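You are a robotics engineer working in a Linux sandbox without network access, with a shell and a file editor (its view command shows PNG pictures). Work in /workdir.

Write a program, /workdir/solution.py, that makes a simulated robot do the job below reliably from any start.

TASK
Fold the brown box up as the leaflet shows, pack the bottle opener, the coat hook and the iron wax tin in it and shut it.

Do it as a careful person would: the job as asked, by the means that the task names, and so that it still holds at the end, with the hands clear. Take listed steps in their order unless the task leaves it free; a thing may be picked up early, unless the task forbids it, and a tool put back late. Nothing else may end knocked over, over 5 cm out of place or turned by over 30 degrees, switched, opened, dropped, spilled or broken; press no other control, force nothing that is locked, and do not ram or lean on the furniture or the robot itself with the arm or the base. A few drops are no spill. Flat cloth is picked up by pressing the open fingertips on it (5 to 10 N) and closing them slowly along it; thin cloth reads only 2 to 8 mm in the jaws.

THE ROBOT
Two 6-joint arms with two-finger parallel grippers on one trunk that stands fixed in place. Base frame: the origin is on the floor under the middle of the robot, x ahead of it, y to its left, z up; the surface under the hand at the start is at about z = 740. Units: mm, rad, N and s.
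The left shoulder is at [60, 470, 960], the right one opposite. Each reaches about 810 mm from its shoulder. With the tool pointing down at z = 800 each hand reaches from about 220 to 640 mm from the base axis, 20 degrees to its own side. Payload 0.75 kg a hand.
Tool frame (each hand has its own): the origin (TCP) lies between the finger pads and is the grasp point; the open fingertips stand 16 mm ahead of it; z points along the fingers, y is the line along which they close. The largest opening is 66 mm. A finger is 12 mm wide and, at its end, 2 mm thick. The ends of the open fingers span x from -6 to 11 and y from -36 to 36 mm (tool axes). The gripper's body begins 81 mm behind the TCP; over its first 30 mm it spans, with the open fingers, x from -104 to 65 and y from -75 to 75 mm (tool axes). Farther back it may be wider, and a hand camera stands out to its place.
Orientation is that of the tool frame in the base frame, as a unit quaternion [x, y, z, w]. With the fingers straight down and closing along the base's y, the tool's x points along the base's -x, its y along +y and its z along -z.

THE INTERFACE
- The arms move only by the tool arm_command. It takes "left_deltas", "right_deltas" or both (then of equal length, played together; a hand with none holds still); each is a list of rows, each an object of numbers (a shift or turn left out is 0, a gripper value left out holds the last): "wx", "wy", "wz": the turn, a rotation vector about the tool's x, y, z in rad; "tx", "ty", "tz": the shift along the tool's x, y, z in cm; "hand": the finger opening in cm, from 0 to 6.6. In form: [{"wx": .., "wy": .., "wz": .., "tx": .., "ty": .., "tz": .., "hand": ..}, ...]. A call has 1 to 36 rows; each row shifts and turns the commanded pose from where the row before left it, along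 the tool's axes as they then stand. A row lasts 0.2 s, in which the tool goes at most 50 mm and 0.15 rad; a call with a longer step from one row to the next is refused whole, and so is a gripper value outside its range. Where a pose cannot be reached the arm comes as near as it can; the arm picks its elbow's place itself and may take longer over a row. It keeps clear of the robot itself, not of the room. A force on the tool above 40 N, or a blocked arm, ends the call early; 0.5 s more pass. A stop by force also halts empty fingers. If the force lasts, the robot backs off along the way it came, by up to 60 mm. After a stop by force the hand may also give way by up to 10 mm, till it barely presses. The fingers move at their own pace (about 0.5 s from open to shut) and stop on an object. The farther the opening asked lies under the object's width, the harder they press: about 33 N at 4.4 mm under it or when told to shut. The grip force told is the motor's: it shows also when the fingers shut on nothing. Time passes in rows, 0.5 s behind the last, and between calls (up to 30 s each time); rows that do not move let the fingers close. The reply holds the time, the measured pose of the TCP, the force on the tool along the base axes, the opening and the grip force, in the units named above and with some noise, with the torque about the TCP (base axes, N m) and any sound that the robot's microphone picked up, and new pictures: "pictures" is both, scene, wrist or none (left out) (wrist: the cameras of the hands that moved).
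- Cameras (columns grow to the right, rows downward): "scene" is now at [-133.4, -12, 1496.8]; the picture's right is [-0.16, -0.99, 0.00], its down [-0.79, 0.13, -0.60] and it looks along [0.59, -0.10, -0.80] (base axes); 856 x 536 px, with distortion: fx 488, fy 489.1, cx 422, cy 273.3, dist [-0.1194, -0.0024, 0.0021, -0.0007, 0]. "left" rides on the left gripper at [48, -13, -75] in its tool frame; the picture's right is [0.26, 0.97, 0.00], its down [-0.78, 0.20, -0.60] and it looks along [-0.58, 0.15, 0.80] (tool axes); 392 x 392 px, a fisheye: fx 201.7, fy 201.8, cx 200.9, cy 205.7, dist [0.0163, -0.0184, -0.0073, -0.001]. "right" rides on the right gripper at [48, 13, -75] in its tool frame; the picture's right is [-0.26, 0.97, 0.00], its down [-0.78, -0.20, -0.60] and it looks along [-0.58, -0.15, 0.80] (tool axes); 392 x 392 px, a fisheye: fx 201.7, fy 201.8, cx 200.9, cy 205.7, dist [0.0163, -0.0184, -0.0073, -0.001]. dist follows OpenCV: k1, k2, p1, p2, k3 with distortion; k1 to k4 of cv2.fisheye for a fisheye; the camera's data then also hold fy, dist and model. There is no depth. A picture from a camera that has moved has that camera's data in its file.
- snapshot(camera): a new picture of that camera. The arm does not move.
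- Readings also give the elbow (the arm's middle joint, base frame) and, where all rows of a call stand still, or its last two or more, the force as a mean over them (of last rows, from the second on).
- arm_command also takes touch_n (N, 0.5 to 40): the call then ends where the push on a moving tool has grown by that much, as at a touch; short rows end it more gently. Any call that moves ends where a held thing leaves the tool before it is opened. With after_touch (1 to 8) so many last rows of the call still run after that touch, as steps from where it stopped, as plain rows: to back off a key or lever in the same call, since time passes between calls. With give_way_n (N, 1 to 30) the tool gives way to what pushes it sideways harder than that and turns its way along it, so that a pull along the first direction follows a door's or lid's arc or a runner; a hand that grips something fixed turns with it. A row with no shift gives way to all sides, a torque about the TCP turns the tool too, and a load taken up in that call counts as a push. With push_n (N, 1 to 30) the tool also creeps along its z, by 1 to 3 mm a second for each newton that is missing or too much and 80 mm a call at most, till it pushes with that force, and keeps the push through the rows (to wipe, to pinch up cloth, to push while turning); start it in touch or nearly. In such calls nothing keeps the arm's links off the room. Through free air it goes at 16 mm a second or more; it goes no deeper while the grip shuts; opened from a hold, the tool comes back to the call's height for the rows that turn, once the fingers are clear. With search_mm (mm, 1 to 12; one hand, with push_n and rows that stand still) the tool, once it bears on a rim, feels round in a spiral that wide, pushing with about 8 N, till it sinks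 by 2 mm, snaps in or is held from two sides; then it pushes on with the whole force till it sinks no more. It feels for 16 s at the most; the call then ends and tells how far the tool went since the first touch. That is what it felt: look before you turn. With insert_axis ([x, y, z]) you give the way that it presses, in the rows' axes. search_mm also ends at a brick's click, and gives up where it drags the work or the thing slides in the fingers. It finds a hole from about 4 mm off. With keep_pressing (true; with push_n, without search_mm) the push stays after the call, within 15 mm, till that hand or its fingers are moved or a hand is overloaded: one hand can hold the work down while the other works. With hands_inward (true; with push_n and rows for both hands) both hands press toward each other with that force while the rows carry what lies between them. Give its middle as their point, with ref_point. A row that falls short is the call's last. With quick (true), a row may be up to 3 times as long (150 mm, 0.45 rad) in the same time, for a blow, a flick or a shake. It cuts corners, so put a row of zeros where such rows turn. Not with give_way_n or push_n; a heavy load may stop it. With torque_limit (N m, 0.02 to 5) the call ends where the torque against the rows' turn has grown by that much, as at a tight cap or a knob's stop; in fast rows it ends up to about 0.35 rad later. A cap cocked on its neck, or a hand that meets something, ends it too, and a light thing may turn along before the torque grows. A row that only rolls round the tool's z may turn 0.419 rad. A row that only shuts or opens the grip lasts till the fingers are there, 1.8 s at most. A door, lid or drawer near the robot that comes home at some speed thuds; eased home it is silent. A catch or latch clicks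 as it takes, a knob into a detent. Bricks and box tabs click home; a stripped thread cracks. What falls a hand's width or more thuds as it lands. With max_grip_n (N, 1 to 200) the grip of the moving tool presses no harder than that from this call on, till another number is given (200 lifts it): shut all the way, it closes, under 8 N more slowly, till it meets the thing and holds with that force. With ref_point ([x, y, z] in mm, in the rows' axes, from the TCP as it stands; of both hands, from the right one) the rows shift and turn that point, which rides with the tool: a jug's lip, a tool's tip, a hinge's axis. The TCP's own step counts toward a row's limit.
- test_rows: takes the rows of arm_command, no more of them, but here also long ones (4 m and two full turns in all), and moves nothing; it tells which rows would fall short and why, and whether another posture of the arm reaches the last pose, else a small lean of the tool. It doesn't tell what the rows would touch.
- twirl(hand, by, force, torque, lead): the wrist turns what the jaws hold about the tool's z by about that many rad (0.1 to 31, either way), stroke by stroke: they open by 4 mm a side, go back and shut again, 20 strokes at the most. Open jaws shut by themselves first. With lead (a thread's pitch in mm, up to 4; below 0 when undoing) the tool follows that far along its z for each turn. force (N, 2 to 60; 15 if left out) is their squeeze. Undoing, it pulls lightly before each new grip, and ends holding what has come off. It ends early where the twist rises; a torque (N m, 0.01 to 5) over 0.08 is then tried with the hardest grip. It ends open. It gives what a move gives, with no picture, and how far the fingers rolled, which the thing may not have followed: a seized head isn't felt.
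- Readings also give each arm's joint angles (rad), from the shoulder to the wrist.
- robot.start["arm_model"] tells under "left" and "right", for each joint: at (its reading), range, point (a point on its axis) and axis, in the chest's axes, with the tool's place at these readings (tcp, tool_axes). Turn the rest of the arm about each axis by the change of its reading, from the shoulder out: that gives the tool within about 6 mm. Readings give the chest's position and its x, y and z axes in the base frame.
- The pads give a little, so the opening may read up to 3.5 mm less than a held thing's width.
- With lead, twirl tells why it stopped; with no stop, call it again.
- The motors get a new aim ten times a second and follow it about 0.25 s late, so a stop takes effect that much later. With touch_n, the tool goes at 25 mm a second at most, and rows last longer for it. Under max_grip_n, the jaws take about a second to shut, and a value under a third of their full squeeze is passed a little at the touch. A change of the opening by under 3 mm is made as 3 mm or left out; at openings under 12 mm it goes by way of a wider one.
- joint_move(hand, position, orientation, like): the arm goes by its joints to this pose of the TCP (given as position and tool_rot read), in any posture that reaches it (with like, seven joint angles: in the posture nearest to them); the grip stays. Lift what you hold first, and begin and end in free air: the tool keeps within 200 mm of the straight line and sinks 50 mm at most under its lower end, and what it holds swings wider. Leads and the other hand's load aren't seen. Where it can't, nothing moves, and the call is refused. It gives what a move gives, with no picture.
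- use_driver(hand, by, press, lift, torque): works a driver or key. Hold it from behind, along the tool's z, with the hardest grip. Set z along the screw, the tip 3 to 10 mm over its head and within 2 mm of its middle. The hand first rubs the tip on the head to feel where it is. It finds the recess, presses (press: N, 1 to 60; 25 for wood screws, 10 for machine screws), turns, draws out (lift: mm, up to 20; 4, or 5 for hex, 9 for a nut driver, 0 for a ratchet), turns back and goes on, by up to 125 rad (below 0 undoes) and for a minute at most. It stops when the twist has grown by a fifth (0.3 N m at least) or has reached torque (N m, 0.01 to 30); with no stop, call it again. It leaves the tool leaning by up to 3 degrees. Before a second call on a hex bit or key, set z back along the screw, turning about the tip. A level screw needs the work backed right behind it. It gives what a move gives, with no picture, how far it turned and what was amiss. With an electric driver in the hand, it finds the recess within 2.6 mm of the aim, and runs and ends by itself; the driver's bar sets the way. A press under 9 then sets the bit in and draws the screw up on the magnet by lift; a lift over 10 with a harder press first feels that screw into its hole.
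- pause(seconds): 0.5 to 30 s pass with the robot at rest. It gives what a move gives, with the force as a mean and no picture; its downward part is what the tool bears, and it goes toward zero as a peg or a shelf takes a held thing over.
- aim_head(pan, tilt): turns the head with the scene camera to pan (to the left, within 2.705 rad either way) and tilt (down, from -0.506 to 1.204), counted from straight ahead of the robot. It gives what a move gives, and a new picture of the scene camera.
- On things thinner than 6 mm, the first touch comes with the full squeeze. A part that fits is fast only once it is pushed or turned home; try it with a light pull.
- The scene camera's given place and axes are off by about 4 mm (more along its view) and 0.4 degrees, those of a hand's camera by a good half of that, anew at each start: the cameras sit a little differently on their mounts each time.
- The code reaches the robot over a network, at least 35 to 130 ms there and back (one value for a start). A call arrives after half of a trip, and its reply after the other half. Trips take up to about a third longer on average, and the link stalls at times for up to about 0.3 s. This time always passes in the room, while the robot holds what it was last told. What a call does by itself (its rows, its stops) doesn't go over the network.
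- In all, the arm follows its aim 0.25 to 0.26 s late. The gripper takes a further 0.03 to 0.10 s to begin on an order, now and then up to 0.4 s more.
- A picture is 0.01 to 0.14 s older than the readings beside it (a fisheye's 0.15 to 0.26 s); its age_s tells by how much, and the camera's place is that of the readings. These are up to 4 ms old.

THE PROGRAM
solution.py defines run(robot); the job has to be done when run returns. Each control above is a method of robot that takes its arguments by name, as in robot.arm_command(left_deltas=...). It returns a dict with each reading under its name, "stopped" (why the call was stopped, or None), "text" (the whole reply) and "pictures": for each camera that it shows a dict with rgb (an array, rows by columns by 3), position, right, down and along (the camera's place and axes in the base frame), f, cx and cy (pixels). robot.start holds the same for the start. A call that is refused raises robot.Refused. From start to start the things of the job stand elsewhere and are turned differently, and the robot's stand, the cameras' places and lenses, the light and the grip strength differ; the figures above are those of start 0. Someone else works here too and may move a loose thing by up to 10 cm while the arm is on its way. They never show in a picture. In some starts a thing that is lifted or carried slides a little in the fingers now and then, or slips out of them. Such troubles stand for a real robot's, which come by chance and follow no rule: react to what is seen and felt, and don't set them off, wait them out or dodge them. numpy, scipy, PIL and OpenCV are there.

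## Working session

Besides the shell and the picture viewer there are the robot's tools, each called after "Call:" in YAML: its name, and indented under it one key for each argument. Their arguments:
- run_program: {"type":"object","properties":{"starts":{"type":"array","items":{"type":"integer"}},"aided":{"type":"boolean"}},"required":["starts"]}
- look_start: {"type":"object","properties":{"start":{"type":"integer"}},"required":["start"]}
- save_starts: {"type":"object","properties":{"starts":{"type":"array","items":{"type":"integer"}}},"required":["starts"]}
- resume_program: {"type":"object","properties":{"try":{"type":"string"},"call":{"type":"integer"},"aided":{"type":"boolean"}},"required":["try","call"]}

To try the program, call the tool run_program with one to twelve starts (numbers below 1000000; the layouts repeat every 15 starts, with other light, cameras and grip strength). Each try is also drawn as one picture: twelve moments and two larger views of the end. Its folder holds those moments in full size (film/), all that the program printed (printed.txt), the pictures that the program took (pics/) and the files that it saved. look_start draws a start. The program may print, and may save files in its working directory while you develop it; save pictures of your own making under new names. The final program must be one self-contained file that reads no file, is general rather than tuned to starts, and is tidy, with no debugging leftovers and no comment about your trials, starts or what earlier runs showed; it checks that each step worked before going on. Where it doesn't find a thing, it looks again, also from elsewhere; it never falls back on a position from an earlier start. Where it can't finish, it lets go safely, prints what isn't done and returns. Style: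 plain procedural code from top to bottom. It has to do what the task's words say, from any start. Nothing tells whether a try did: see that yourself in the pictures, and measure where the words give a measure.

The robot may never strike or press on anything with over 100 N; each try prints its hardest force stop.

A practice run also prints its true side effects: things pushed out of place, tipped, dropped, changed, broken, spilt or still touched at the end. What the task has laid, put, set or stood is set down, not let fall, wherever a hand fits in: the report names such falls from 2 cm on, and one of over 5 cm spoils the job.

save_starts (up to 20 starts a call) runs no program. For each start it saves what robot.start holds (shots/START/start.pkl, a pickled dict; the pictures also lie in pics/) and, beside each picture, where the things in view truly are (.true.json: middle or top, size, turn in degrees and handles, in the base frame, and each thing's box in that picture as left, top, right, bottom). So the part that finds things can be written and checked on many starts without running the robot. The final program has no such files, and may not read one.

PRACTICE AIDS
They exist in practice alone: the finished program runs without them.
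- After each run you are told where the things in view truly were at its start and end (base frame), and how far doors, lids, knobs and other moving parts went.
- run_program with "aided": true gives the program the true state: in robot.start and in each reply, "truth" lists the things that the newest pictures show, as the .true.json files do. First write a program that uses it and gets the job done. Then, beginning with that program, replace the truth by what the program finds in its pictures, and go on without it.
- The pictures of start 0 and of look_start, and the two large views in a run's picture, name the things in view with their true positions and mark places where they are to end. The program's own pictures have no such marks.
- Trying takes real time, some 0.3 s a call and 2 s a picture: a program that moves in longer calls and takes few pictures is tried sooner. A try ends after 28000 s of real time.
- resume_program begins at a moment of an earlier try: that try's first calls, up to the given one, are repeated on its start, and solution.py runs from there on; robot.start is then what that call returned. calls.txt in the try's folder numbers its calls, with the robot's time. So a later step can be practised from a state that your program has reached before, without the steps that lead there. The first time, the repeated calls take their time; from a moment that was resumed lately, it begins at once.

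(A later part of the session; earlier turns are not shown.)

Call:
run_program:
  starts: [0,1,3,5,8,12]
  aided: true

```text
start 0: the program ran to its end; ended at 1258 s after 664 calls; force stops 4, the hardest at 40 N; side effects: none; picture: runs/061_start0/film.png
truly, at the start (base frame, mm): brown box middle [433.0, 10.0, 741.0], turned -1.0 degrees; bottle opener middle [263.0, -197.0, 748.0], turned 95.0 degrees; brown box inside top [433.0, 11.0, 743.0], turned -1.0 degrees; coat hook middle [492.0, -203.0, 749.0], turned 150.0 degrees; iron wax tin middle [345.0, -226.0, 749.0], turned 75.0 degrees; brown box left side middle [317.0, 11.0, 741.0], turned to 0.0 degrees (shut 90.0, open 0.0); brown box left front ear middle [316.0, -92.0, 741.0], turned to -0.0 degrees (shut 90.0, open 0.0); brown box left back ear middle [318.0, 111.0, 741.0], turned to 0.0 degrees (shut 90.0, open 0.0); brown box front wall middle [432.0, -92.0, 741.0], turned to -0.0 degrees (shut 90.0, open 0.0); brown box back wall middle [434.0, 111.0, 741.0], turned to -0.0 degrees (shut 90.0, open 0.0); brown box wall top middle [431.0, -120.0, 741.0], turned to -0.0 degrees (shut 90.0, open 0.0); brown box inner wall middle [431.0, -147.0, 741.0], turned to -0.0 degrees (shut 90.0, open 0.0); brown box right side middle [549.0, 8.0, 741.0], turned to 0.0 degrees (shut 90.0, open 0.0); brown box left lid wing middle [329.0, 211.0, 741.0], turned to 0.0 degrees (shut 90.0, open 0.0); brown box right front ear middle [548.0, -94.0, 741.0], turned to -0.0 degrees (shut 90.0, open 0.0); brown box lid middle [435.0, 207.0, 741.0], turned to 0.0 degrees (shut 90.0, open 0.0)
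truly, at the end (base frame, mm): brown box middle [344.0, 102.0, 742.0], turned -7.0 degrees; bottle opener middle [263.0, -197.0, 748.0], turned 95.0 degrees; brown box inside top [344.0, 104.0, 743.0], turned -7.0 degrees; coat hook middle [492.0, -203.0, 749.0], turned 150.0 degrees; iron wax tin middle [345.0, -226.0, 749.0], turned 75.0 degrees; brown box lid flap middle [380.0, 389.0, 742.0], turned to 0.5 degrees (shut 90.0, open 0.0); brown box lid middle [369.0, 298.0, 741.0], turned to 0.0 degrees (shut 90.0, open 0.0); brown box left lid wing middle [264.0, 314.0, 742.0], turned to 0.3 degrees (shut 90.0, open 0.0); brown box left back ear middle [279.0, 194.0, 773.0], turned to 68.0 degrees (shut 90.0, open 0.0); brown box right lid wing middle [474.0, 288.0, 742.0], turned to 0.4 degrees (shut 90.0, open 0.0); brown box back wall middle [357.0, 203.0, 742.0], turned to -0.0 degrees (shut 90.0, open 0.0); brown box right back ear middle [430.0, 176.0, 773.0], turned to 67.8 degrees (shut 90.0, open 0.0); brown box left side middle [245.0, 115.0, 765.0], turned to 69.9 degrees (shut 90.0, open 0.0); brown box right side middle [443.0, 90.0, 765.0], turned to 70.4 degrees (shut 90.0, open 0.0); scrap tray middle [377.0, -730.0, 752.0], turned -90.0 degrees; brown box inner wall middle [332.0, 9.0, 804.0], turned to 72.3 degrees (shut 90.0, open 0.0)
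truly, parts that move: brown box left side turns from 90 (shut) to 0 (open) degrees: 0 at the start, 0 to 144.9 on the way, 69.9 at the end; brown box left front ear turns from 90 (shut) to 0 (open) degrees: -0 at the start, -22.9 to 139.6 on the way, 74.3 at the end; brown box left back ear turns from 90 (shut) to 0 (open) degrees: 0 at the start, -22.8 to 118.8 on the way, 68 at the end; brown box front wall turns from 90 (shut) to 0 (open) degrees: -0 at the start, -2.9 to 103.2 on the way, 52 at the end; brown box back wall turns from 90 (shut) to 0 (open) degrees: -0 at the start, -0.8 to 0.2 on the way, -0 at the end; brown box wall top turns from 90 (shut) to 0 (open) degrees: -0 at the start, -0.1 to 22.8 on the way, 9.3 at the end; brown box inner wall turns from 90 (shut) to 0 (open) degrees: -0 at the start, -0.9 to 139.1 on the way, 72.3 at the end; brown box right side turns from 90 (shut) to 0 (open) degrees: 0 at the start, 0 to 142.4 on the way, 70.4 at the end
fe=69.3
 490 stop [0.7, -1.6, 2.7] [372.9, 121.1, 769.5] [322.1, -399.7, 998.7]
Trouble in creasing the front wall: the left arm was stopped on its way
#493 where ['crease_front:881', 'fold_over:786', 'curl:760', 'move:279', 'send:233'] box=364,202,0/-6/0 front=95.9 inner=63.5 nfe=117.8 near=69.6 ffe=117.0 far=70.2
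#500 seen 27 0.322 0.66 [365.6 196.   -4.7] top:120.0 box=368,280,1/-9/0 front=54.7 inner=72.3 nfe=75.2 ffe=76.8
#500 seen 292 0.083 0.89 [373.9 276.5  -7.4] top:110.5 
#503 seen 348 0.011 0.96 [373.5 275.9  -7.5] front:54.9 
MARK 6 call=503 t=935 
#506 seen 340 0.010 0.96 [373.3 275.6  -7.6] front:55.3 
#521 seen 197 0.005 0.93 [355.1 103.   -6.5] box=348,107,1/-8/0 front=52.2 nfe=74.5 ffe=76.1
#536 seen 180 0.005 0.93 [348.5  99.   -5.9] box=341,102,1/-8/0
 543 stop [-0.6, -0.3, 5.0] [363.8, 253.7, 759.2] [330.6, -58.0, 756.9]
Trouble in locking the front wall: the left arm was stopped on its way
#543 where ['lock_front:886', 'place_box:714', 'drag_blank:683', 'send_both:238', 'send:233'] box=342,103,1/-8/0
#550 seen 292 0.011 0.97 [346.3 102.3  -6. ] front:49.4 box=340,103,1/-7/0
#565 seen 262 0.008 0.93 [353.9 100.3  -6.1] box=347,102,1/-8/0
 572 stop [0.7, -0.6, 3.4] [362.4, 254.4, 759.1] [336.8, -56.3, 756.7]
Trouble in locking the front wall: the left arm was stopped on its way
#572 where ['lock_front:886', 'place_box:714', 'drag_blank:683', 'send_both:238', 'send:233'] box=342,103,1/-7/0
#579 seen 288 0.011 0.97 [353.3 101.4  -6.1] front:49.5 box=346,103,1/-8/0
#594 seen 228 0.008 0.93 [348.6  98.2  -5.6] box=340,100,1/-7/0
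#609 seen 237 0.008 0.93 [355.1 100.2  -5.9] box=347,101,1/-8/0
 616 stop [0.3, -0.5, 4.8] [363.6, 253.8, 759.1] [336.7, -58.3, 756.9]
Trouble in locking the front wall: the left arm was stopped on its way
#616 where ['lock_front:886', 'place_box:714', 'drag_blank:683', 'send_both:238', 'send:233'] box=343,102,0/-7/0
#623 seen 303 0.011 0.97 [351.5 100.9  -5.9] front:49.6 box=344,102,1/-7/0
#638 seen 256 0.007 0.93 [355.1 101.1  -6. ] box=347,103,1/-8/0
#653 seen 233 0.008 0.93 [347.9  98.6  -5.4] box=340,100,1/-7/0 nbe=68.0
 660 stop [0.0, -1.1, 4.6] [365.8, 253.3, 759.0] [332.4, -58.4, 756.7]
Trouble in locking the front wall: the left arm was stopped on its way
#660 where ['lock_front:886', 'place_box:714', 'drag_blank:683', 'send_both:238', 'send:233'] box=345,102,1/-7/0
Not done: locking the front wall, setting the rear ears, folding the flap and wings, raising the rear wall, packing the things, shutting the lid

start 1: the program ran to its end; ended at 1115 s after 680 calls; force stops 0; side effects: none; picture: runs/061_start1/film.png
truly, at the start (base frame, mm): brown box middle [424.0, 103.0, 741.0], turned 31.0 degrees; bottle opener middle [426.0, -146.0, 748.0], turned -125.0 degrees; brown box inside top [423.0, 105.0, 743.0], turned 31.0 degrees; coat hook middle [578.0, -239.0, 749.0], turned -35.0 degrees; iron wax tin middle [378.0, -281.0, 749.0], turned 72.0 degrees; brown box left side middle [324.0, 44.0, 741.0], turned to 0.0 degrees (shut 90.0, open 0.0); brown box left back ear middle [273.0, 130.0, 741.0], turned to 0.0 degrees (shut 90.0, open 0.0); brown box back wall middle [372.0, 190.0, 741.0], turned to -0.0 degrees (shut 90.0, open 0.0); brown box left front ear middle [377.0, -44.0, 741.0], turned to -0.0 degrees (shut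 90.0, open 0.0); brown box front wall middle [476.0, 16.0, 741.0], turned to -0.0 degrees (shut 90.0, open 0.0); brown box left lid wing middle [230.0, 221.0, 741.0], turned to 0.0 degrees (shut 90.0, open 0.0); brown box wall top middle [490.0, -8.0, 741.0], turned to -0.0 degrees (shut 90.0, open 0.0); brown box lid middle [323.0, 273.0, 741.0], turned to -0.0 degrees (shut 90.0, open 0.0); brown box right side middle [524.0, 163.0, 741.0], turned to 0.0 degrees (shut 90.0, open 0.0); brown box right back ear middle [472.0, 249.0, 741.0], turned to 0.0 degrees (shut 90.0, open 0.0); brown box inner wall middle [504.0, -31.0, 741.0], turned to -0.0 degrees (shut 90.0, open 0.0)
truly, at the end (base frame, mm): brown box middle [360.0, 131.0, 741.0], turned 13.0 degrees; bottle opener middle [426.0, -146.0, 748.0], turned -125.0 degrees; brown box inside top [360.0, 133.0, 743.0], turned 13.0 degrees; coat hook middle [578.0, -239.0, 749.0], turned -35.0 degrees; iron wax tin middle [378.0, -281.0, 749.0], turned 72.0 degrees; brown box lid flap middle [293.0, 412.0, 742.0], turned to 0.0 degrees (shut 90.0, open 0.0); brown box lid middle [314.0, 323.0, 741.0], turned to 0.0 degrees (shut 90.0, open 0.0); brown box right lid wing middle [416.0, 351.0, 742.0], turned to 0.3 degrees (shut 90.0, open 0.0); brown box right back ear middle [415.0, 230.0, 773.0], turned to 67.9 degrees (shut 90.0, open 0.0); brown box left lid wing middle [211.0, 302.0, 742.0], turned to 0.7 degrees (shut 90.0, open 0.0); brown box back wall middle [336.0, 230.0, 741.0], turned to -0.0 degrees (shut 90.0, open 0.0); brown box left back ear middle [258.0, 193.0, 776.0], turned to 68.6 degrees (shut 90.0, open 0.0); brown box right side middle [457.0, 155.0, 765.0], turned to 69.7 degrees (shut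 90.0, open 0.0); brown box left side middle [257.0, 107.0, 761.0], turned to 53.9 degrees (shut 90.0, open 0.0); scrap tray middle [477.0, -680.0, 752.0], turned -90.0 degrees; brown box inner wall middle [382.0, 41.0, 805.0], turned to 71.1 degrees (shut 90.0, open 0.0)
truly, parts that move: brown box left side turns from 90 (shut) to 0 (open) degrees: 0 at the start, 0 to 134.6 on the way, 53.9 at the end; brown box left back ear turns from 90 (shut) to 0 (open) degrees: 0 at the start, -0.7 to 119 on the way, 68.6 at the end; brown box back wall turns from 90 (shut) to 0 (open) degrees: -0 at the start, -1.4 to 1.2 on the way, -0 at the end; brown box left front ear turns from 90 (shut) to 0 (open) degrees: -0 at the start, -0.7 to 135.3 on the way, 78.7 at the end; brown box front wall turns from 90 (shut) to 0 (open) degrees: -0 at the start, -0.4 to 101 on the way, 54.1 at the end; brown box left lid wing turns from 90 (shut) to 0 (open) degrees: 0 at the start, 0 to 0.7 on the way, 0.7 at the end; brown box wall top turns from 90 (shut) to 0 (open) degrees: -0 at the start, -0.1 to 19.6 on the way, 6.1 at the end; brown box lid turns from 90 (shut) to 0 (open) degrees: -0 at the start, -0.5 to 0.2 on the way, 0 at the end
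een 248 0.009 0.93 [367.9 190.4   0.7] front:54.1 
#520 seen 30 0.103 0.65 [367.  113.7   1. ] box=391,148,0/19/0 front=54.2 near=53.9
#520 seen 107 0.003 0.75 [394.5 146.8  19.7] 
#529 seen 31 0.087 0.68 [371.2 106.    3.8] box=363,132,1/14/0
#529 seen 140 0.003 0.76 [368.2 131.6  15. ] 
#538 seen 30 0.086 0.69 [370.1 106.9   3.6] box=362,131,0/14/0
#538 seen 142 0.004 0.76 [366.9 131.6  14.7] 
#547 seen 26 0.087 0.69 [369.7 106.7   3.5] box=362,132,0/14/0
#547 seen 140 0.004 0.76 [366.7 131.6  14.6] 
Trouble in locking the front wall: the box does not slide to its place
#547 where ['lock_front:886', 'place_box:718'] 
#554 seen 251 0.007 0.92 [366.3 132.5  14.7] front:48.6 
#563 seen 34 0.089 0.69 [368.7 108.5   3.4] 
#563 seen 145 0.007 0.76 [366.1 132.6  14.4] 
#572 seen 34 0.088 0.69 [369.2 108.2   3.5] 
#572 seen 145 0.007 0.76 [366.  132.6  14.4] 
#581 seen 33 0.088 0.69 [368.3 108.5   3.4] box=361,132,1/14/0
#581 seen 149 0.007 0.76 [364.9 132.5  14.1] 
#590 seen 32 0.090 0.69 [367.7 107.7   3.1] box=361,132,0/14/0
#590 seen 150 0.007 0.76 [365.  132.5  14.2] 
Trouble in locking the front wall: the box does not slide to its place
#590 where ['lock_front:886', 'place_box:718'] 
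#597 seen 250 0.006 0.92 [365.2 132.5  14.4] front:48.5 
#606 seen 33 0.088 0.69 [367.6 108.2   3.2] 
#606 seen 147 0.007 0.76 [365.2 132.6  14.2] 
#615 seen 34 0.088 0.69 [368.3 108.9   3.5] box=360,132,1/14/0
#615 seen 141 0.007 0.76 [365.1 132.6  14.2] 
#624 seen 33 0.088 0.69 [367.4 108.6   3.1] 
#624 seen 142 0.007 0.76 [365.  132.6  14.2] 
#633 seen 30 0.088 0.69 [368.1 108.7   3.3] box=360,132,0/14/0
#633 seen 147 0.007 0.76 [364.7 132.6  14.1] 
Trouble in locking the front wall: the box does not slide to its place
#633 where ['lock_front:886', 'place_box:718'] 
#640 seen 249 0.007 0.92 [364.9 132.5  14.3] front:48.8 
#649 seen 34 0.088 0.69 [367.8 108.8   3.2] 
#649 seen 148 0.006 0.76 [364.8 132.6  14.1] 
#658 seen 34 0.089 0.69 [368.1 108.1   3.2] box=360,132,0/13/0
#658 seen 149 0.007 0.76 [364.5 132.5  14. ] 
#667 seen 34 0.089 0.69 [367.4 107.9   3. ] 
#667 seen 144 0.007 0.76 [364.6 132.5  14. ] 
#676 seen 33 0.087 0.69 [366.8 108.2   3. ] box=360,131,0/13/0
#676 seen 151 0.007 0.76 [364.5 132.4  14. ] 
Trouble in locking the front wall: the box does not slide to its place
#676 where ['lock_front:886', 'place_box:718'] 
Not done: locking the front wall, setting the rear ears, folding the flap and wings, raising the rear wall, packing the things, shutting the lid

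start 3: the program ran to its end; ended at 1200 s after 666 calls; force stops 2, the hardest at 40 N; side effects: none; picture: runs/061_start3/film.png
truly, at the start (base frame, mm): brown box middle [419.0, 82.0, 741.0], turned -3.0 degrees; bottle opener middle [387.0, -159.0, 748.0], turned -87.0 degrees; brown box inside top [419.0, 84.0, 743.0], turned -3.0 degrees; coat hook middle [484.0, -299.0, 749.0], turned -64.0 degrees; iron wax tin middle [283.0, -265.0, 749.0], turned 41.0 degrees; brown box left side middle [303.0, 87.0, 741.0], turned to 0.0 degrees (shut 90.0, open 0.0); brown box left back ear middle [308.0, 188.0, 741.0], turned to 0.0 degrees (shut 90.0, open 0.0); brown box back wall middle [424.0, 183.0, 741.0], turned to -0.0 degrees (shut 90.0, open 0.0); brown box left front ear middle [299.0, -15.0, 741.0], turned to -0.0 degrees (shut 90.0, open 0.0); brown box front wall middle [415.0, -19.0, 741.0], turned to -0.0 degrees (shut 90.0, open 0.0); brown box wall top middle [414.0, -47.0, 741.0], turned to -0.0 degrees (shut 90.0, open 0.0); brown box left lid wing middle [323.0, 287.0, 741.0], turned to 0.0 degrees (shut 90.0, open 0.0); brown box inner wall middle [413.0, -74.0, 741.0], turned to -0.0 degrees (shut 90.0, open 0.0); brown box lid middle [428.0, 279.0, 741.0], turned to 0.0 degrees (shut 90.0, open 0.0); brown box right side middle [535.0, 77.0, 741.0], turned to 0.0 degrees (shut 90.0, open 0.0); brown box right back ear middle [540.0, 178.0, 741.0], turned to 0.0 degrees (shut 90.0, open 0.0)
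truly, at the end (base frame, mm): brown box middle [353.0, 98.0, 742.0], turned -4.0 degrees; bottle opener middle [387.0, -159.0, 748.0], turned -87.0 degrees; brown box inside top [353.0, 100.0, 743.0], turned -4.0 degrees; coat hook middle [484.0, -299.0, 749.0], turned -64.0 degrees; iron wax tin middle [283.0, -265.0, 749.0], turned 41.0 degrees; brown box lid flap middle [374.0, 386.0, 742.0], turned to 0.4 degrees (shut 90.0, open 0.0); brown box lid middle [367.0, 295.0, 742.0], turned to 0.0 degrees (shut 90.0, open 0.0); brown box left lid wing middle [262.0, 306.0, 742.0], turned to 0.3 degrees (shut 90.0, open 0.0); brown box right lid wing middle [473.0, 290.0, 742.0], turned to 0.3 degrees (shut 90.0, open 0.0); brown box left back ear middle [288.0, 187.0, 770.0], turned to 68.1 degrees (shut 90.0, open 0.0); brown box back wall middle [360.0, 199.0, 742.0], turned to -0.0 degrees (shut 90.0, open 0.0); brown box right back ear middle [430.0, 176.0, 770.0], turned to 67.2 degrees (shut 90.0, open 0.0); brown box left side middle [257.0, 105.0, 766.0], turned to 79.6 degrees (shut 90.0, open 0.0); scrap tray middle [427.0, -680.0, 752.0], turned -90.0 degrees; brown box right side middle [448.0, 91.0, 766.0], turned to 79.3 degrees (shut 90.0, open 0.0); brown box inner wall middle [346.0, 7.0, 800.0], turned to 80.9 degrees (shut 90.0, open 0.0)
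truly, parts that move: brown box left side turns from 90 (shut) to 0 (open) degrees: 0 at the start, 0 to 145.8 on the way, 79.6 at the end; brown box left back ear turns from 90 (shut) to 0 (open) degrees: 0 at the start, -26.6 to 119.2 on the way, 68.1 at the end; brown box back wall turns from 90 (shut) to 0 (open) degrees: -0 at the start, -0.9 to 0.2 on the way, -0 at the end; brown box left front ear turns from 90 (shut) to 0 (open) degrees: -0 at the start, -26.6 to 116.1 on the way, 79 at the end; brown box front wall turns from 90 (shut) to 0 (open) degrees: -0 at the start, -2.7 to 92.8 on the way, 51 at the end; brown box wall top turns from 90 (shut) to 0 (open) degrees: -0 at the start, -0.2 to 24.1 on the way, 10.4 at the end; brown box left lid wing turns from 90 (shut) to 0 (open) degrees: 0 at the start, 0 to 0.4 on the way, 0.3 at the end; brown box inner wall turns from 90 (shut) to 0 (open) degrees: -0 at the start, -1.1 to 136.5 on the way, 80.9 at the end
149 7] e[1 1 -1] F-3 g4.0/0 
 614l [1 149 97] e[3 2 -0] F-2 g4.0/0 
#617 seen 287 0.007 0.91 [361.6  98.9  -3.7] 
 618l [-0 150 93] e[2 2 0] F0 g4.0/0 
 619l [-0 150 15] e[-1 -1 2] F2 g4.0/0 
 620l [0 150 3] e[-1 1 -0] F17 g4.0/0 box=356,95,0/-5/0
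 621r [0 -150 94] e[-1 0 0] F-1 g5.8/0 
 622r [0 -150 16] e[-1 0 0] F1 g5.8/0 
 623r [-0 -150 4] e[-2 -3 -3] F10 g5.8/0 box=356,95,1/-5/0
 624l [-3 151 3] e[-2 2 -0] F4 g4.0/0 box=352,98,0/-4/0
 625r [-15 -153 5] e[1 -1 -0] F-3 g4.3/0 box=351,98,1/-4/0
 626r [-15 -169 94] e[2 -0 1] F-3 g4.3/0 box=351,98,0/-4/0
 627r [-38 -500 244] e[1 0 0] F1 g65.9/0 box=351,99,0/-4/0
 628l [-4 152 7] e[-1 -0 -1] F-3 g4.0/0 box=351,99,1/-4/0
 629l [-4 152 97] e[1 2 0] F-4 g4.0/0 
#632 seen 311 0.006 0.91 [356.1 102.2  -3.4] 
 633l [0 150 93] e[1 1 -0] F2 g4.0/0 
 634l [0 150 15] e[-1 -3 2] F2 g4.0/0 
 635l [0 150 3] e[0 1 -0] F17 g4.0/0 box=351,99,0/-4/0
 636r [0 -150 94] e[-2 0 -1] F1 g4.0/0 
 637r [0 -150 16] e[-1 0 2] F2 g4.0/0 
 638r [0 -150 4] e[-0 -3 -3] F11 g4.0/0 box=351,99,1/-4/0
 639l [3 148 3] e[2 1 -1] F16 g4.7/3 box=354,96,1/-4/0
 640r [-20 -151 5] e[1 -1 -1] F-3 g4.0/0 box=354,96,0/-4/0
 641r [-20 -166 93] e[2 1 -0] F-3 g4.0/0 box=354,96,1/-4/0
 642r [-38 -500 244] e[0 -2 -0] F1 g65.9/0 box=355,96,1/-4/0
 643l [2 150 6] e[-0 1 -2] F-4 g4.0/0 
 644l [2 150 96] e[-1 2 -2] F-3 g4.0/0 
#647 seen 309 0.007 0.91 [360.5  99.3  -3.5] 
 648l [-0 150 93] e[-0 1 -2] F2 g4.0/0 
 649l [0 150 15] e[-1 -1 -1] F2 g4.0/0 
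 650l [0 150 3] e[-0 2 -0] F16 g4.0/0 box=355,96,0/-4/0
 651r [-0 -150 94] e[2 -1 -0] F0 g4.0/0 
 652r [-0 -150 16] e[1 -1 0] F2 g4.0/0 
 653r [-0 -150 4] e[-1 -3 -3] F14 g4.0/0 box=355,96,1/-4/0
 654l [-2 151 3] e[-1 3 -0] F5 g4.0/0 box=353,98,0/-4/0
 655r [-16 -153 5] e[2 -0 -1] F-2 g4.0/0 
 656r [-16 -169 93] e[1 1 0] F-3 g4.0/0 box=353,98,1/-4/0
 657r [-38 -500 244] e[0 1 -0] F1 g65.9/0 
 658l [-1 153 7] e[2 2 -1] F-4 g4.0/0 
 659l [-1 153 97] e[3 3 -1] F-3 g4.0/0 
#662 seen 313 0.006 0.91 [358.4 101.4  -3.3] 
Trouble in locking the front wall: the box does not slide to its place
#662 where ['lock_front:886', 'place_box:718'] 
 663r [1 -502 244] e[-0 0 -1] F1 g65.9/0 
 664l [-0 152 97] e[5 5 49] F-4 g28.1/0 
 665 joint_move [0.6, -0.7, -3.4] [368.8, 257.1, 905.3] [325.5, -402.3, 994.3] []
 666 joint_move [3.9, -2.3, 1.4] [330.0, 397.9, 994.2] [326.3, -402.3, 994.7] []
Not done: locking the front wall, setting the rear ears, folding the flap and wings, raising the rear wall, packing the things, shutting the lid

start 5: the program ran to its end; ended at 1165 s after 701 calls; force stops 1, the hardest at 40 N; side effects: none; picture: runs/061_start5/film.png
truly, at the start (base frame, mm): brown box middle [367.0, 11.0, 741.0], turned -18.0 degrees; bottle opener middle [563.0, -195.0, 748.0], turned -20.0 degrees; brown box inside top [367.0, 13.0, 743.0], turned -18.0 degrees; coat hook middle [404.0, -214.0, 749.0], turned 166.0 degrees; iron wax tin middle [265.0, -255.0, 749.0], turned 66.0 degrees; brown box right front ear middle [444.0, -123.0, 741.0], turned to -0.0 degrees (shut 90.0, open 0.0); brown box inner wall middle [317.0, -137.0, 741.0], turned to -0.0 degrees (shut 90.0, open 0.0); brown box wall top middle [326.0, -111.0, 741.0],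 turned to -0.0 degrees (shut 90.0, open 0.0); brown box left side middle [256.0, 48.0, 741.0], turned to 0.0 degrees (shut 90.0, open 0.0); brown box front wall middle [334.0, -85.0, 741.0], turned to -0.0 degrees (shut 90.0, open 0.0); brown box left front ear middle [224.0, -49.0, 741.0], turned to -0.0 degrees (shut 90.0, open 0.0); brown box left back ear middle [288.0, 143.0, 741.0], turned to 0.0 degrees (shut 90.0, open 0.0); brown box back wall middle [399.0, 107.0, 741.0], turned to -0.0 degrees (shut 90.0, open 0.0); brown box right side middle [477.0, -26.0, 741.0], turned to 0.0 degrees (shut 90.0, open 0.0); brown box left lid wing middle [330.0, 235.0, 741.0], turned to 0.0 degrees (shut 90.0, open 0.0); brown box lid middle [429.0, 198.0, 741.0], turned to 0.0 degrees (shut 90.0, open 0.0)
truly, at the end (base frame, mm): brown box middle [367.0, 94.0, 741.0], turned -4.0 degrees; bottle opener middle [563.0, -195.0, 748.0], turned -20.0 degrees; brown box inside top [367.0, 96.0, 743.0], turned -4.0 degrees; coat hook middle [404.0, -214.0, 749.0], turned 166.0 degrees; iron wax tin middle [265.0, -255.0, 749.0], turned 66.0 degrees; brown box lid flap middle [386.0, 382.0, 759.0], turned to 0.2 degrees (shut 90.0, open 0.0); brown box left lid wing middle [274.0, 301.0, 752.0], turned to 0.2 degrees (shut 90.0, open 0.0); brown box lid middle [380.0, 291.0, 752.0], turned to -1.6 degrees (shut 90.0, open 0.0); brown box right lid wing middle [485.0, 287.0, 752.0], turned to 0.5 degrees (shut 90.0, open 0.0); brown box left back ear middle [301.0, 182.0, 770.0], turned to 68.7 degrees (shut 90.0, open 0.0); brown box back wall middle [373.0, 195.0, 744.0], turned to 6.0 degrees (shut 90.0, open 0.0); brown box right back ear middle [441.0, 173.0, 769.0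], turned to 68.7 degrees (shut 90.0, open 0.0); brown box left side middle [271.0, 101.0, 766.0], turned to 79.2 degrees (shut 90.0, open 0.0); brown box right side middle [461.0, 88.0, 766.0], turned to 83.6 degrees (shut 90.0, open 0.0); brown box inner wall middle [361.0, 15.0, 799.0], turned to 84.0 degrees (shut 90.0, open 0.0); brown box left front ear middle [294.0, 23.0, 771.0], turned to 84.2 degrees (shut 90.0, open 0.0)
truly, parts that move: brown box right front ear turns from 90 (shut) to 0 (open) degrees: -0 at the start, -12 to 152.4 on the way, 84.4 at the end; brown box inner wall turns from 90 (shut) to 0 (open) degrees: -0 at the start, -0 to 140.5 on the way, 84 at the end; brown box wall top turns from 90 (shut) to 0 (open) degrees: -0 at the start, -0.2 to 19.2 on the way, 7 at the end; brown box left side turns from 90 (shut) to 0 (open) degrees: 0 at the start, 0 to 139.1 on the way, 79.2 at the end; brown box front wall turns from 90 (shut) to 0 (open) degrees: -0 at the start, -1.2 to 107.7 on the way, 60.7 at the end; brown box left front ear turns from 90 (shut) to 0 (open) degrees: -0 at the start, -5.1 to 149.2 on the way, 84.2 at the end; brown box left back ear turns from 90 (shut) to 0 (open) degrees: 0 at the start, -5.1 to 119.3 on the way, 68.7 at the end; brown box back wall turns from 90 (shut) to 0 (open) degrees: -0 at the start, -1.9 to 25.8 on the way, 6 at the end
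369,98,0/-1/0 front=89.5 nfe=90.5 ffe=90.1
 667r [0 -61 38] e[0 1 1] F6 g44.1/2 inner=86.8 nfe=91.3
 668r [0 -61 30] e[0 1 -1] F5 g43.5/1 inner=101.3 nfe=89.5 near=82.0
 669r [0 -62 21] e[0 2 4] F10 g39.9/8 inner=105.8 near=82.9 far=82.9
 670r [0 -62 12] e[1 2 6] F14 g36.3/6 box=369,99,0/-1/0 front=90.6 inner=110.1 nfe=91.3 near=84.6 ffe=91.3 far=84.6
 671 stop [0.4, 0.9, 4.0] [368.8, 152.0, 757.9] [366.3, 37.2, 757.6]
 671r [0 -62 3] e[1 1 -2] F4 g34.0/1 front=89.4 inner=115.3 nfe=89.5 near=85.3 ffe=89.5 far=85.3 stopped in row 6 (right hand): the held thing left the tool; the commanded pose is now the measured one
 672 joint_move [-1.2, 0.9, 21.9] [368.9, 152.0, 757.5] [366.4, 37.4, 757.6] []
 673 joint_move [-2.5, -0.5, 21.4] [368.9, 152.1, 757.5] [366.4, 37.6, 757.5] []
 674r [0 -62 3] e[1 2 -2] F7 g34.4/2 
 675r [0 -67 4] e[-1 5 -2] F-6 g31.7/18 box=368,98,0/-2/0 inner=118.6
 676r [0 -67 4] e[-2 3 -2] F-3 g30.2/28 box=368,97,1/-2/0 inner=121.0
 677r [0 -64 5] e[-3 -2 -4] F-3 g23.9/29 box=368,97,0/-2/0 front=90.3 inner=125.0 near=86.5 far=86.5
 678r [0 -67 5] e[-3 1 -3] F-4 g22.3/31 box=368,97,2/-2/1
 679r [0 -68 3] e[-2 1 -1] F4 g22.5/31 box=368,97,0/-2/0 inner=124.1
 680r [0 -68 4] e[-2 1 -3] F-3 g21.6/29 box=368,98,1/-2/0 inner=126.0
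 681r [0 -69 5] e[-2 1 -3] F-5 g21.2/27 box=368,97,2/-2/1 near=87.2 far=87.2
 682r [0 -69 3] e[-2 1 -1] F3 g21.8/29 box=368,97,0/-2/0
 683r [0 -68 4] e[-2 1 -4] F-4 g21.2/28 inner=127.1
 684r [0 -69 5] e[-2 1 -3] F-4 g21.0/33 box=368,97,2/-2/1
 685r [0 -69 3] e[-2 1 -1] F4 g21.4/33 box=368,97,0/-2/0
 686r [0 -68 4] e[-2 0 -3] F-5 g21.0/33 box=368,97,1/-2/0 inner=128.1
 687r [0 -69 5] e[-2 1 -3] F-4 g20.6/32 box=368,97,2/-2/1 near=87.9 far=87.9
 688r [0 -69 3] e[-2 1 -1] F3 g21.0/33 box=368,97,0/-2/0
 689r [0 -69 4] e[-2 0 -4] F-4 g20.8/32 inner=128.9
 690r [0 -69 5] e[-2 1 -3] F-4 g20.4/31 box=368,97,2/-2/1
 691r [0 -69 3] e[-2 1 -1] F5 g21.0/33 box=368,97,0/-2/0
 693r [0 -69 3] e[-1 2 -1] F2 g39.1/1 box=368,98,0/-2/0 front=87.9 inner=119.7
 694r [0 -69 83] e[-5 2 -17] F-15 g43.0/20 box=367,96,19/-4/14 back=14.1 front=62.6 inner=107.9 nfe=86.5 near=87.1 lid=-0.1 ffe=86.5 far=87.1
Trouble in locking the front wall: the front wall's tabs did not click home
#697 where ['lock_front:895'] box=367,94,0/-4/0 back=6.0 front=60.7 inner=84.0 nfe=84.2 near=79.2 lid=-1.6 ffe=84.4 far=83.6
Not done: locking the front wall, setting the rear ears, folding the flap and wings, raising the rear wall, packing the things, shutting the lid

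start 8: the program ran to its end; ended at 949 s after 553 calls; force stops 2, the hardest at 40 N; side effects: none; picture: runs/061_start8/film.png
truly, at the start (base frame, mm): brown box middle [441.0, 164.0, 741.0], turned 0.0 degrees; bottle opener middle [375.0, -138.0, 748.0], turned 12.0 degrees; brown box inside top [441.0, 166.0, 743.0], turned 0.0 degrees; coat hook middle [643.0, -240.0, 749.0], turned 4.0 degrees; iron wax tin middle [375.0, -242.0, 749.0], turned -61.0 degrees; brown box left side middle [325.0, 164.0, 741.0], turned to 0.0 degrees (shut 90.0, open 0.0); brown box left front ear middle [326.0, 61.0, 741.0], turned to -0.0 degrees (shut 90.0, open 0.0); brown box front wall middle [442.0, 63.0, 741.0], turned to -0.0 degrees (shut 90.0, open 0.0); brown box wall top middle [442.0, 35.0, 741.0], turned to -0.0 degrees (shut 90.0, open 0.0); brown box left back ear middle [325.0, 264.0, 741.0], turned to 0.0 degrees (shut 90.0, open 0.0); brown box inner wall middle [442.0, 8.0, 741.0], turned to -0.0 degrees (shut 90.0, open 0.0); brown box back wall middle [441.0, 266.0, 741.0], turned to -0.0 degrees (shut 90.0, open 0.0); brown box right side middle [557.0, 165.0, 741.0], turned to 0.0 degrees (shut 90.0, open 0.0); brown box right front ear middle [558.0, 63.0, 741.0], turned to -0.0 degrees (shut 90.0, open 0.0); brown box left lid wing middle [334.0, 364.0, 741.0], turned to 0.0 degrees (shut 90.0, open 0.0); brown box lid middle [440.0, 362.0, 741.0], turned to 0.0 degrees (shut 90.0, open 0.0)
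truly, at the end (base frame, mm): brown box middle [358.0, 100.0, 741.0], turned -4.0 degrees; bottle opener middle [375.0, -138.0, 748.0], turned 12.0 degrees; brown box inside top [358.0, 102.0, 743.0], turned -4.0 degrees; coat hook middle [643.0, -240.0, 749.0], turned 4.0 degrees; iron wax tin middle [375.0, -242.0, 749.0], turned -61.0 degrees; brown box lid flap middle [380.0, 388.0, 742.0], turned to 0.4 degrees (shut 90.0, open 0.0); brown box left lid wing middle [267.0, 308.0, 742.0], turned to 0.3 degrees (shut 90.0, open 0.0); brown box lid middle [373.0, 297.0, 742.0], turned to -0.4 degrees (shut 90.0, open 0.0); brown box left back ear middle [295.0, 188.0, 769.0], turned to 69.4 degrees (shut 90.0, open 0.0); brown box right lid wing middle [478.0, 292.0, 742.0], turned to 0.3 degrees (shut 90.0, open 0.0); brown box back wall middle [365.0, 201.0, 742.0], turned to 0.3 degrees (shut 90.0, open 0.0); brown box right back ear middle [433.0, 178.0, 769.0], turned to 67.3 degrees (shut 90.0, open 0.0); scrap tray middle [477.0, -630.0, 752.0], turned -90.0 degrees; brown box left side middle [263.0, 107.0, 766.0], turned to 82.4 degrees (shut 90.0, open 0.0); brown box right side middle [452.0, 93.0, 766.0], turned to 82.6 degrees (shut 90.0, open 0.0); brown box inner wall middle [351.0, 15.0, 794.0], turned to 88.5 degrees (shut 90.0, open 0.0)
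truly, parts that move: brown box left side turns from 90 (shut) to 0 (open) degrees: 0 at the start, 0 to 137.5 on the way, 82.4 at the end; brown box left front ear turns from 90 (shut) to 0 (open) degrees: -0 at the start, -7 to 117.3 on the way, 81.7 at the end; brown box front wall turns from 90 (shut) to 0 (open) degrees: -0 at the start, -0.3 to 94.6 on the way, 52.7 at the end; brown box wall top turns from 90 (shut) to 0 (open) degrees: -0 at the start, -0.4 to 59.1 on the way, 23 at the end; brown box left back ear turns from 90 (shut) to 0 (open) degrees: 0 at the start, -6.1 to 119.7 on the way, 69.4 at the end; brown box inner wall turns from 90 (shut) to 0 (open) degrees: -0 at the start, -0 to 148.9 on the way, 88.5 at the end; brown box back wall turns from 90 (shut) to 0 (open) degrees: -0 at the start, -1.4 to 10.2 on the way, 0.3 at the end; brown box right side turns from 90 (shut) to 0 (open) degrees: 0 at the start, 0 to 140.1 on the way, 82.6 at the end
far=85.6 top=30.4
 521r [-0 -62 21] e[-3 0 -6] F3 g39.2/0 front=87.7 inner=108.2 near=86.9 far=86.9 top=34.1
 522r [-0 -62 12] e[-5 2 -6] F2 g35.4/0 front=88.5 inner=112.7 top=35.2
 523r [0 -62 3] e[-5 3 -2] F7 g34.3/22 front=87.1 inner=106.7 top=33.5
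 524 stop [0.2, 0.7, 2.2] [359.6, 157.1, 757.6] [347.9, 49.1, 759.9]
 524r [-0 -67 4] e[-5 7 -2] F2 g33.8/21 inner=108.5 top=32.0 stopped in row 1 (right hand): the held thing left the tool; the commanded pose is now the measured one
 525 joint_move [-3.8, 1.9, 21.5] [359.8, 157.1, 757.3] [347.9, 49.1, 759.9] []
 526 joint_move [-3.6, 0.4, 21.0] [359.8, 157.0, 757.2] [348.0, 49.1, 759.9] []
 527r [-0 -67 4] e[-5 7 -2] F-0 g33.5/21 inner=109.5 top=31.2
 528r [-0 -67 3] e[-5 7 -2] F0 g33.5/20 box=360,104,1/-3/0
 529r [0 -62 5] e[-5 -2 -3] F-1 g22.1/23 box=360,104,0/-3/0 front=90.0 inner=125.8 near=87.9 far=87.9 top=33.9
 530r [0 -68 5] e[-5 3 -2] F-1 g21.6/23 box=360,104,2/-3/1 back=1.1 inner=127.5 nfe=89.7 ffe=89.7
 531r [-0 -68 3] e[-5 2 -0] F5 g22.1/23 box=360,104,0/-3/0 back=0.1 inner=124.9
 532r [-0 -68 4] e[-5 2 -3] F0 g21.3/23 box=360,104,1/-3/0 inner=127.6
 533r [0 -69 5] e[-5 2 -2] F-0 g20.8/23 box=360,103,2/-3/1 back=1.1 inner=128.6
 534r [0 -69 3] e[-4 2 -0] F5 g21.6/23 box=360,103,0/-3/0 back=0.1 inner=126.0
 535r [0 -68 4] e[-4 1 -3] F0 g21.1/23 inner=128.1
 536r [0 -69 5] e[-5 1 -2] F-1 g20.8/23 box=360,103,2/-3/1 back=1.1 inner=129.3
 537r [0 -69 3] e[-4 2 -0] F4 g21.3/23 box=361,103,0/-3/0 back=0.1 inner=126.6
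 538r [-0 -69 4] e[-4 1 -2] F0 g20.8/23 box=361,103,1/-3/0 inner=128.9 top=32.6
 539r [0 -69 5] e[-5 2 -2] F-0 g20.5/24 box=360,103,2/-3/1 back=1.1 inner=129.9
 540r [-0 -69 3] e[-4 2 -0] F4 g21.1/24 box=361,103,0/-3/0 back=0.1 inner=127.1 near=88.7 far=88.7
 541r [-0 -69 4] e[-4 1 -3] F-1 g20.8/23 inner=129.3
 542r [0 -69 5] e[-4 2 -2] F0 g20.5/23 box=361,103,2/-3/1 back=1.1 inner=130.3
 543r [-0 -69 3] e[-4 1 -0] F5 g21.1/24 box=361,103,0/-3/0 back=0.1 inner=127.6
 545r [-0 -69 3] e[-2 2 -0] F2 g39.7/0 front=87.0 inner=111.8
 546r [-0 -69 83] e[-7 2 -26] F-18 g43.2/21 box=358,99,14/-4/10 back=10.2 front=70.3 inner=106.4 nfe=87.8 ffe=87.8 top=11.9
Trouble in locking the front wall: the front wall's tabs did not click home
#549 where ['lock_front:895'] box=358,100,0/-4/0 back=0.3 front=52.7 inner=88.5 nfe=81.7 near=82.4 ffe=81.8 far=82.6 top=23.0
Not done: locking the front wall, setting the rear ears, folding the flap and wings, raising the rear wall, packing the things, shutting the lid

start 12: the program ran to its end; ended at 1136 s after 647 calls; force stops 0; side effects: none; picture: runs/061_start12/film.png
truly, at the start (base frame, mm): brown box middle [431.0, 54.0, 741.0], turned 4.0 degrees; bottle opener middle [628.0, -167.0, 748.0], turned 15.0 degrees; brown box inside top [431.0, 56.0, 743.0], turned 4.0 degrees; coat hook middle [582.0, -328.0, 749.0], turned -23.0 degrees; iron wax tin middle [488.0, -208.0, 749.0], turned 119.0 degrees; brown box inner wall middle [443.0, -102.0, 741.0], turned to -0.0 degrees (shut 90.0, open 0.0); brown box wall top middle [441.0, -75.0, 741.0], turned to -0.0 degrees (shut 90.0, open 0.0); brown box front wall middle [439.0, -47.0, 741.0], turned to -0.0 degrees (shut 90.0, open 0.0); brown box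 left front ear middle [323.0, -57.0, 741.0], turned to -0.0 degrees (shut 90.0, open 0.0); brown box left side middle [315.0, 45.0, 741.0], turned to 0.0 degrees (shut 90.0, open 0.0); brown box left back ear middle [307.0, 146.0, 741.0], turned to 0.0 degrees (shut 90.0, open 0.0); brown box right front ear middle [554.0, -39.0, 741.0], turned to -0.0 degrees (shut 90.0, open 0.0); brown box left lid wing middle [310.0, 246.0, 741.0], turned to 0.0 degrees (shut 90.0, open 0.0); brown box back wall middle [423.0, 155.0, 741.0], turned to -0.0 degrees (shut 90.0, open 0.0); brown box lid middle [416.0, 251.0, 741.0], turned to 0.0 degrees (shut 90.0, open 0.0); brown box right side middle [547.0, 63.0, 741.0], turned to 0.0 degrees (shut 90.0, open 0.0)
truly, at the end (base frame, mm): brown box middle [366.0, 128.0, 742.0], turned 0.0 degrees; bottle opener middle [628.0, -167.0, 748.0], turned 15.0 degrees; brown box inside top [366.0, 129.0, 743.0], turned 0.0 degrees; coat hook middle [582.0, -328.0, 749.0], turned -23.0 degrees; iron wax tin middle [488.0, -208.0, 749.0], turned 119.0 degrees; brown box lid flap middle [368.0, 417.0, 742.0], turned to 0.2 degrees (shut 90.0, open 0.0); brown box lid middle [367.0, 325.0, 742.0], turned to -0.1 degrees (shut 90.0, open 0.0); brown box left lid wing middle [261.0, 329.0, 742.0], turned to 0.2 degrees (shut 90.0, open 0.0); brown box left back ear middle [276.0, 212.0, 777.0], turned to 68.2 degrees (shut 90.0, open 0.0); brown box right lid wing middle [473.0, 327.0, 742.0], turned to 0.2 degrees (shut 90.0, open 0.0); brown box back wall middle [366.0, 229.0, 742.0], turned to 0.1 degrees (shut 90.0, open 0.0); brown box right back ear middle [456.0, 210.0, 777.0], turned to 68.6 degrees (shut 90.0, open 0.0); brown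 box left side middle [257.0, 129.0, 759.0], turned to 46.5 degrees (shut 90.0, open 0.0); brown box right side middle [474.0, 127.0, 759.0], turned to 46.5 degrees (shut 90.0, open 0.0); brown box left front ear middle [276.0, 43.0, 778.0], turned to 65.9 degrees (shut 90.0, open 0.0); brown box right front ear middle [454.0, 42.0, 778.0], turned to 65.9 degrees (shut 90.0, open 0.0)
truly, parts that move: brown box inner wall turns from 90 (shut) to 0 (open) degrees: -0 at the start, -1.2 to 154.6 on the way, 135.8 at the end; brown box wall top turns from 90 (shut) to 0 (open) degrees: -0 at the start, -0.2 to 25.4 on the way, 12.2 at the end; brown box front wall turns from 90 (shut) to 0 (open) degrees: -0 at the start, -2.8 to 2.7 on the way, -0 at the end; brown box left front ear turns from 90 (shut) to 0 (open) degrees: -0 at the start, -10.6 to 117.2 on the way, 65.9 at the end; brown box left side turns from 90 (shut) to 0 (open) degrees: 0 at the start, 0 to 139.2 on the way, 46.5 at the end; brown box left back ear turns from 90 (shut) to 0 (open) degrees: 0 at the start, -10.6 to 118 on the way, 68.2 at the end; brown box right front ear turns from 90 (shut) to 0 (open) degrees: -0 at the start, -0.1 to 117.6 on the way, 65.9 at the end; brown box left lid wing turns from 90 (shut) to 0 (open) degrees: 0 at the start, 0 to 0.3 on the way, 0.2 at the end
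nt:65.1 
 586r [0 -110 143] e[-1 -0 0] F2 g65.9/0 box=365,129,0/0/0
 587r [-0 -110 66] e[-1 1 0] F2 g65.9/0 
 588r [-0 -76 58] e[1 -0 -0] F3 g65.9/0 
 589r [0 -73 60] e[-4 4 1] F2 g65.9/0 
 590r [0 -69 62] e[-3 5 3] F2 g65.9/0 
 591r [-0 -65 63] e[-4 5 3] F1 g65.9/0 
 592r [0 -62 64] e[-5 5 3] F3 g65.9/0 
 593r [-0 -58 65] e[-4 5 3] F3 g65.9/0 
 594r [0 -61 60] e[2 -0 1] F1 g52.3/0 
 595r [-0 -61 50] e[-4 3 -0] F2 g43.3/0 
 596r [0 -61 38] e[-3 -0 -5] F2 g43.3/0 
 597r [-0 -61 30] e[-3 -0 -5] F3 g43.3/0 
 598r [0 -62 21] e[-3 1 -2] F6 g37.8/0 inner=151.7 near=63.5 far=60.4 top=13.2
 599r [0 -62 12] e[-2 3 1] F8 g35.1/0 inner=154.4 top=18.8
 600r [-0 -62 3] e[-2 4 5] F10 g35.5/1 top=23.7
 601r [-0 -67 3] e[-2 4 5] F2 g25.4/1 top=19.7
 602r [-0 -67 3] e[-6 12 10] F0 g4.3/3 top=14.3
 603r [0 -77 3] e[-11 20 15] F2 g4.7/5 inner=149.7 near=60.4 top=12.0
 605r [0 -77 3] e[-8 12 11] F1 g23.0/3 box=365,128,0/0/0
 606r [0 -87 83] e[3 -1 1] F-3 g22.2/0 inner=139.8 nfe=66.8 near=49.3 ffe=66.9 far=49.3
Trouble in locking the front wall: the front wall's tabs did not click home
#609 where ['lock_front:895'] box=365,128,1/0/0
#616 seen 128 0.037 0.95 [369.   93.3   0. ] front:65.9 
 620r [-0 -110 143] e[-1 -0 0] F1 g65.5/0 box=365,128,0/0/0
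 621r [0 -110 66] e[-0 0 2] F0 g65.5/0 
 622r [0 -76 58] e[0 0 -0] F2 g65.5/0 
 623r [0 -72 60] e[-4 6 2] F1 g65.5/0 
 624r [0 -69 62] e[-4 6 3] F2 g65.5/0 
 625r [0 -65 63] e[-5 6 3] F1 g65.5/0 
 626r [0 -61 64] e[-5 5 3] F2 g65.5/0 
 627r [0 -58 65] e[-5 5 3] F3 g65.5/0 
 628r [0 -61 59] e[2 0 0] F2 g52.6/0 
 629r [-0 -61 51] e[-3 4 -1] F2 g43.7/0 
 630r [0 -61 38] e[-4 -0 -6] F2 g43.7/0 
 631r [-0 -61 30] e[-4 -0 -5] F5 g43.7/0 box=366,128,0/0/0 inner=141.3 near=51.2 far=51.3
 632r [0 -62 21] e[-4 2 -3] F7 g38.6/0 inner=152.8 near=63.5 far=60.4 top=13.7
 633r [-0 -62 12] e[-3 3 1] F8 g35.9/1 inner=154.4 top=19.0
 634r [0 -62 3] e[-3 4 4] F11 g33.5/2 top=25.4
 635r [-0 -67 4] e[-3 4 5] F2 g25.7/0 top=18.5
 636r [-0 -67 4] e[-7 12 11] F2 g5.9/3 inner=152.6 top=14.2
 637r [0 -76 3] e[-12 20 14] F2 g6.2/5 inner=149.0 near=60.5 top=12.9
 639r [0 -76 3] e[-8 11 10] F2 g25.0/1 
 640r [0 -86 83] e[3 -0 0] F-3 g24.2/0 inner=135.8 nfe=65.9 near=46.5 ffe=65.9 far=46.5 top=12.2
Trouble in locking the front wall: the front wall's tabs did not click home
#643 where ['lock_front:895'] box=366,128,1/0/0
Not done: locking the front wall, setting the rear ears, folding the flap and wings, raising the rear wall, packing the things, shutting the lid
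```

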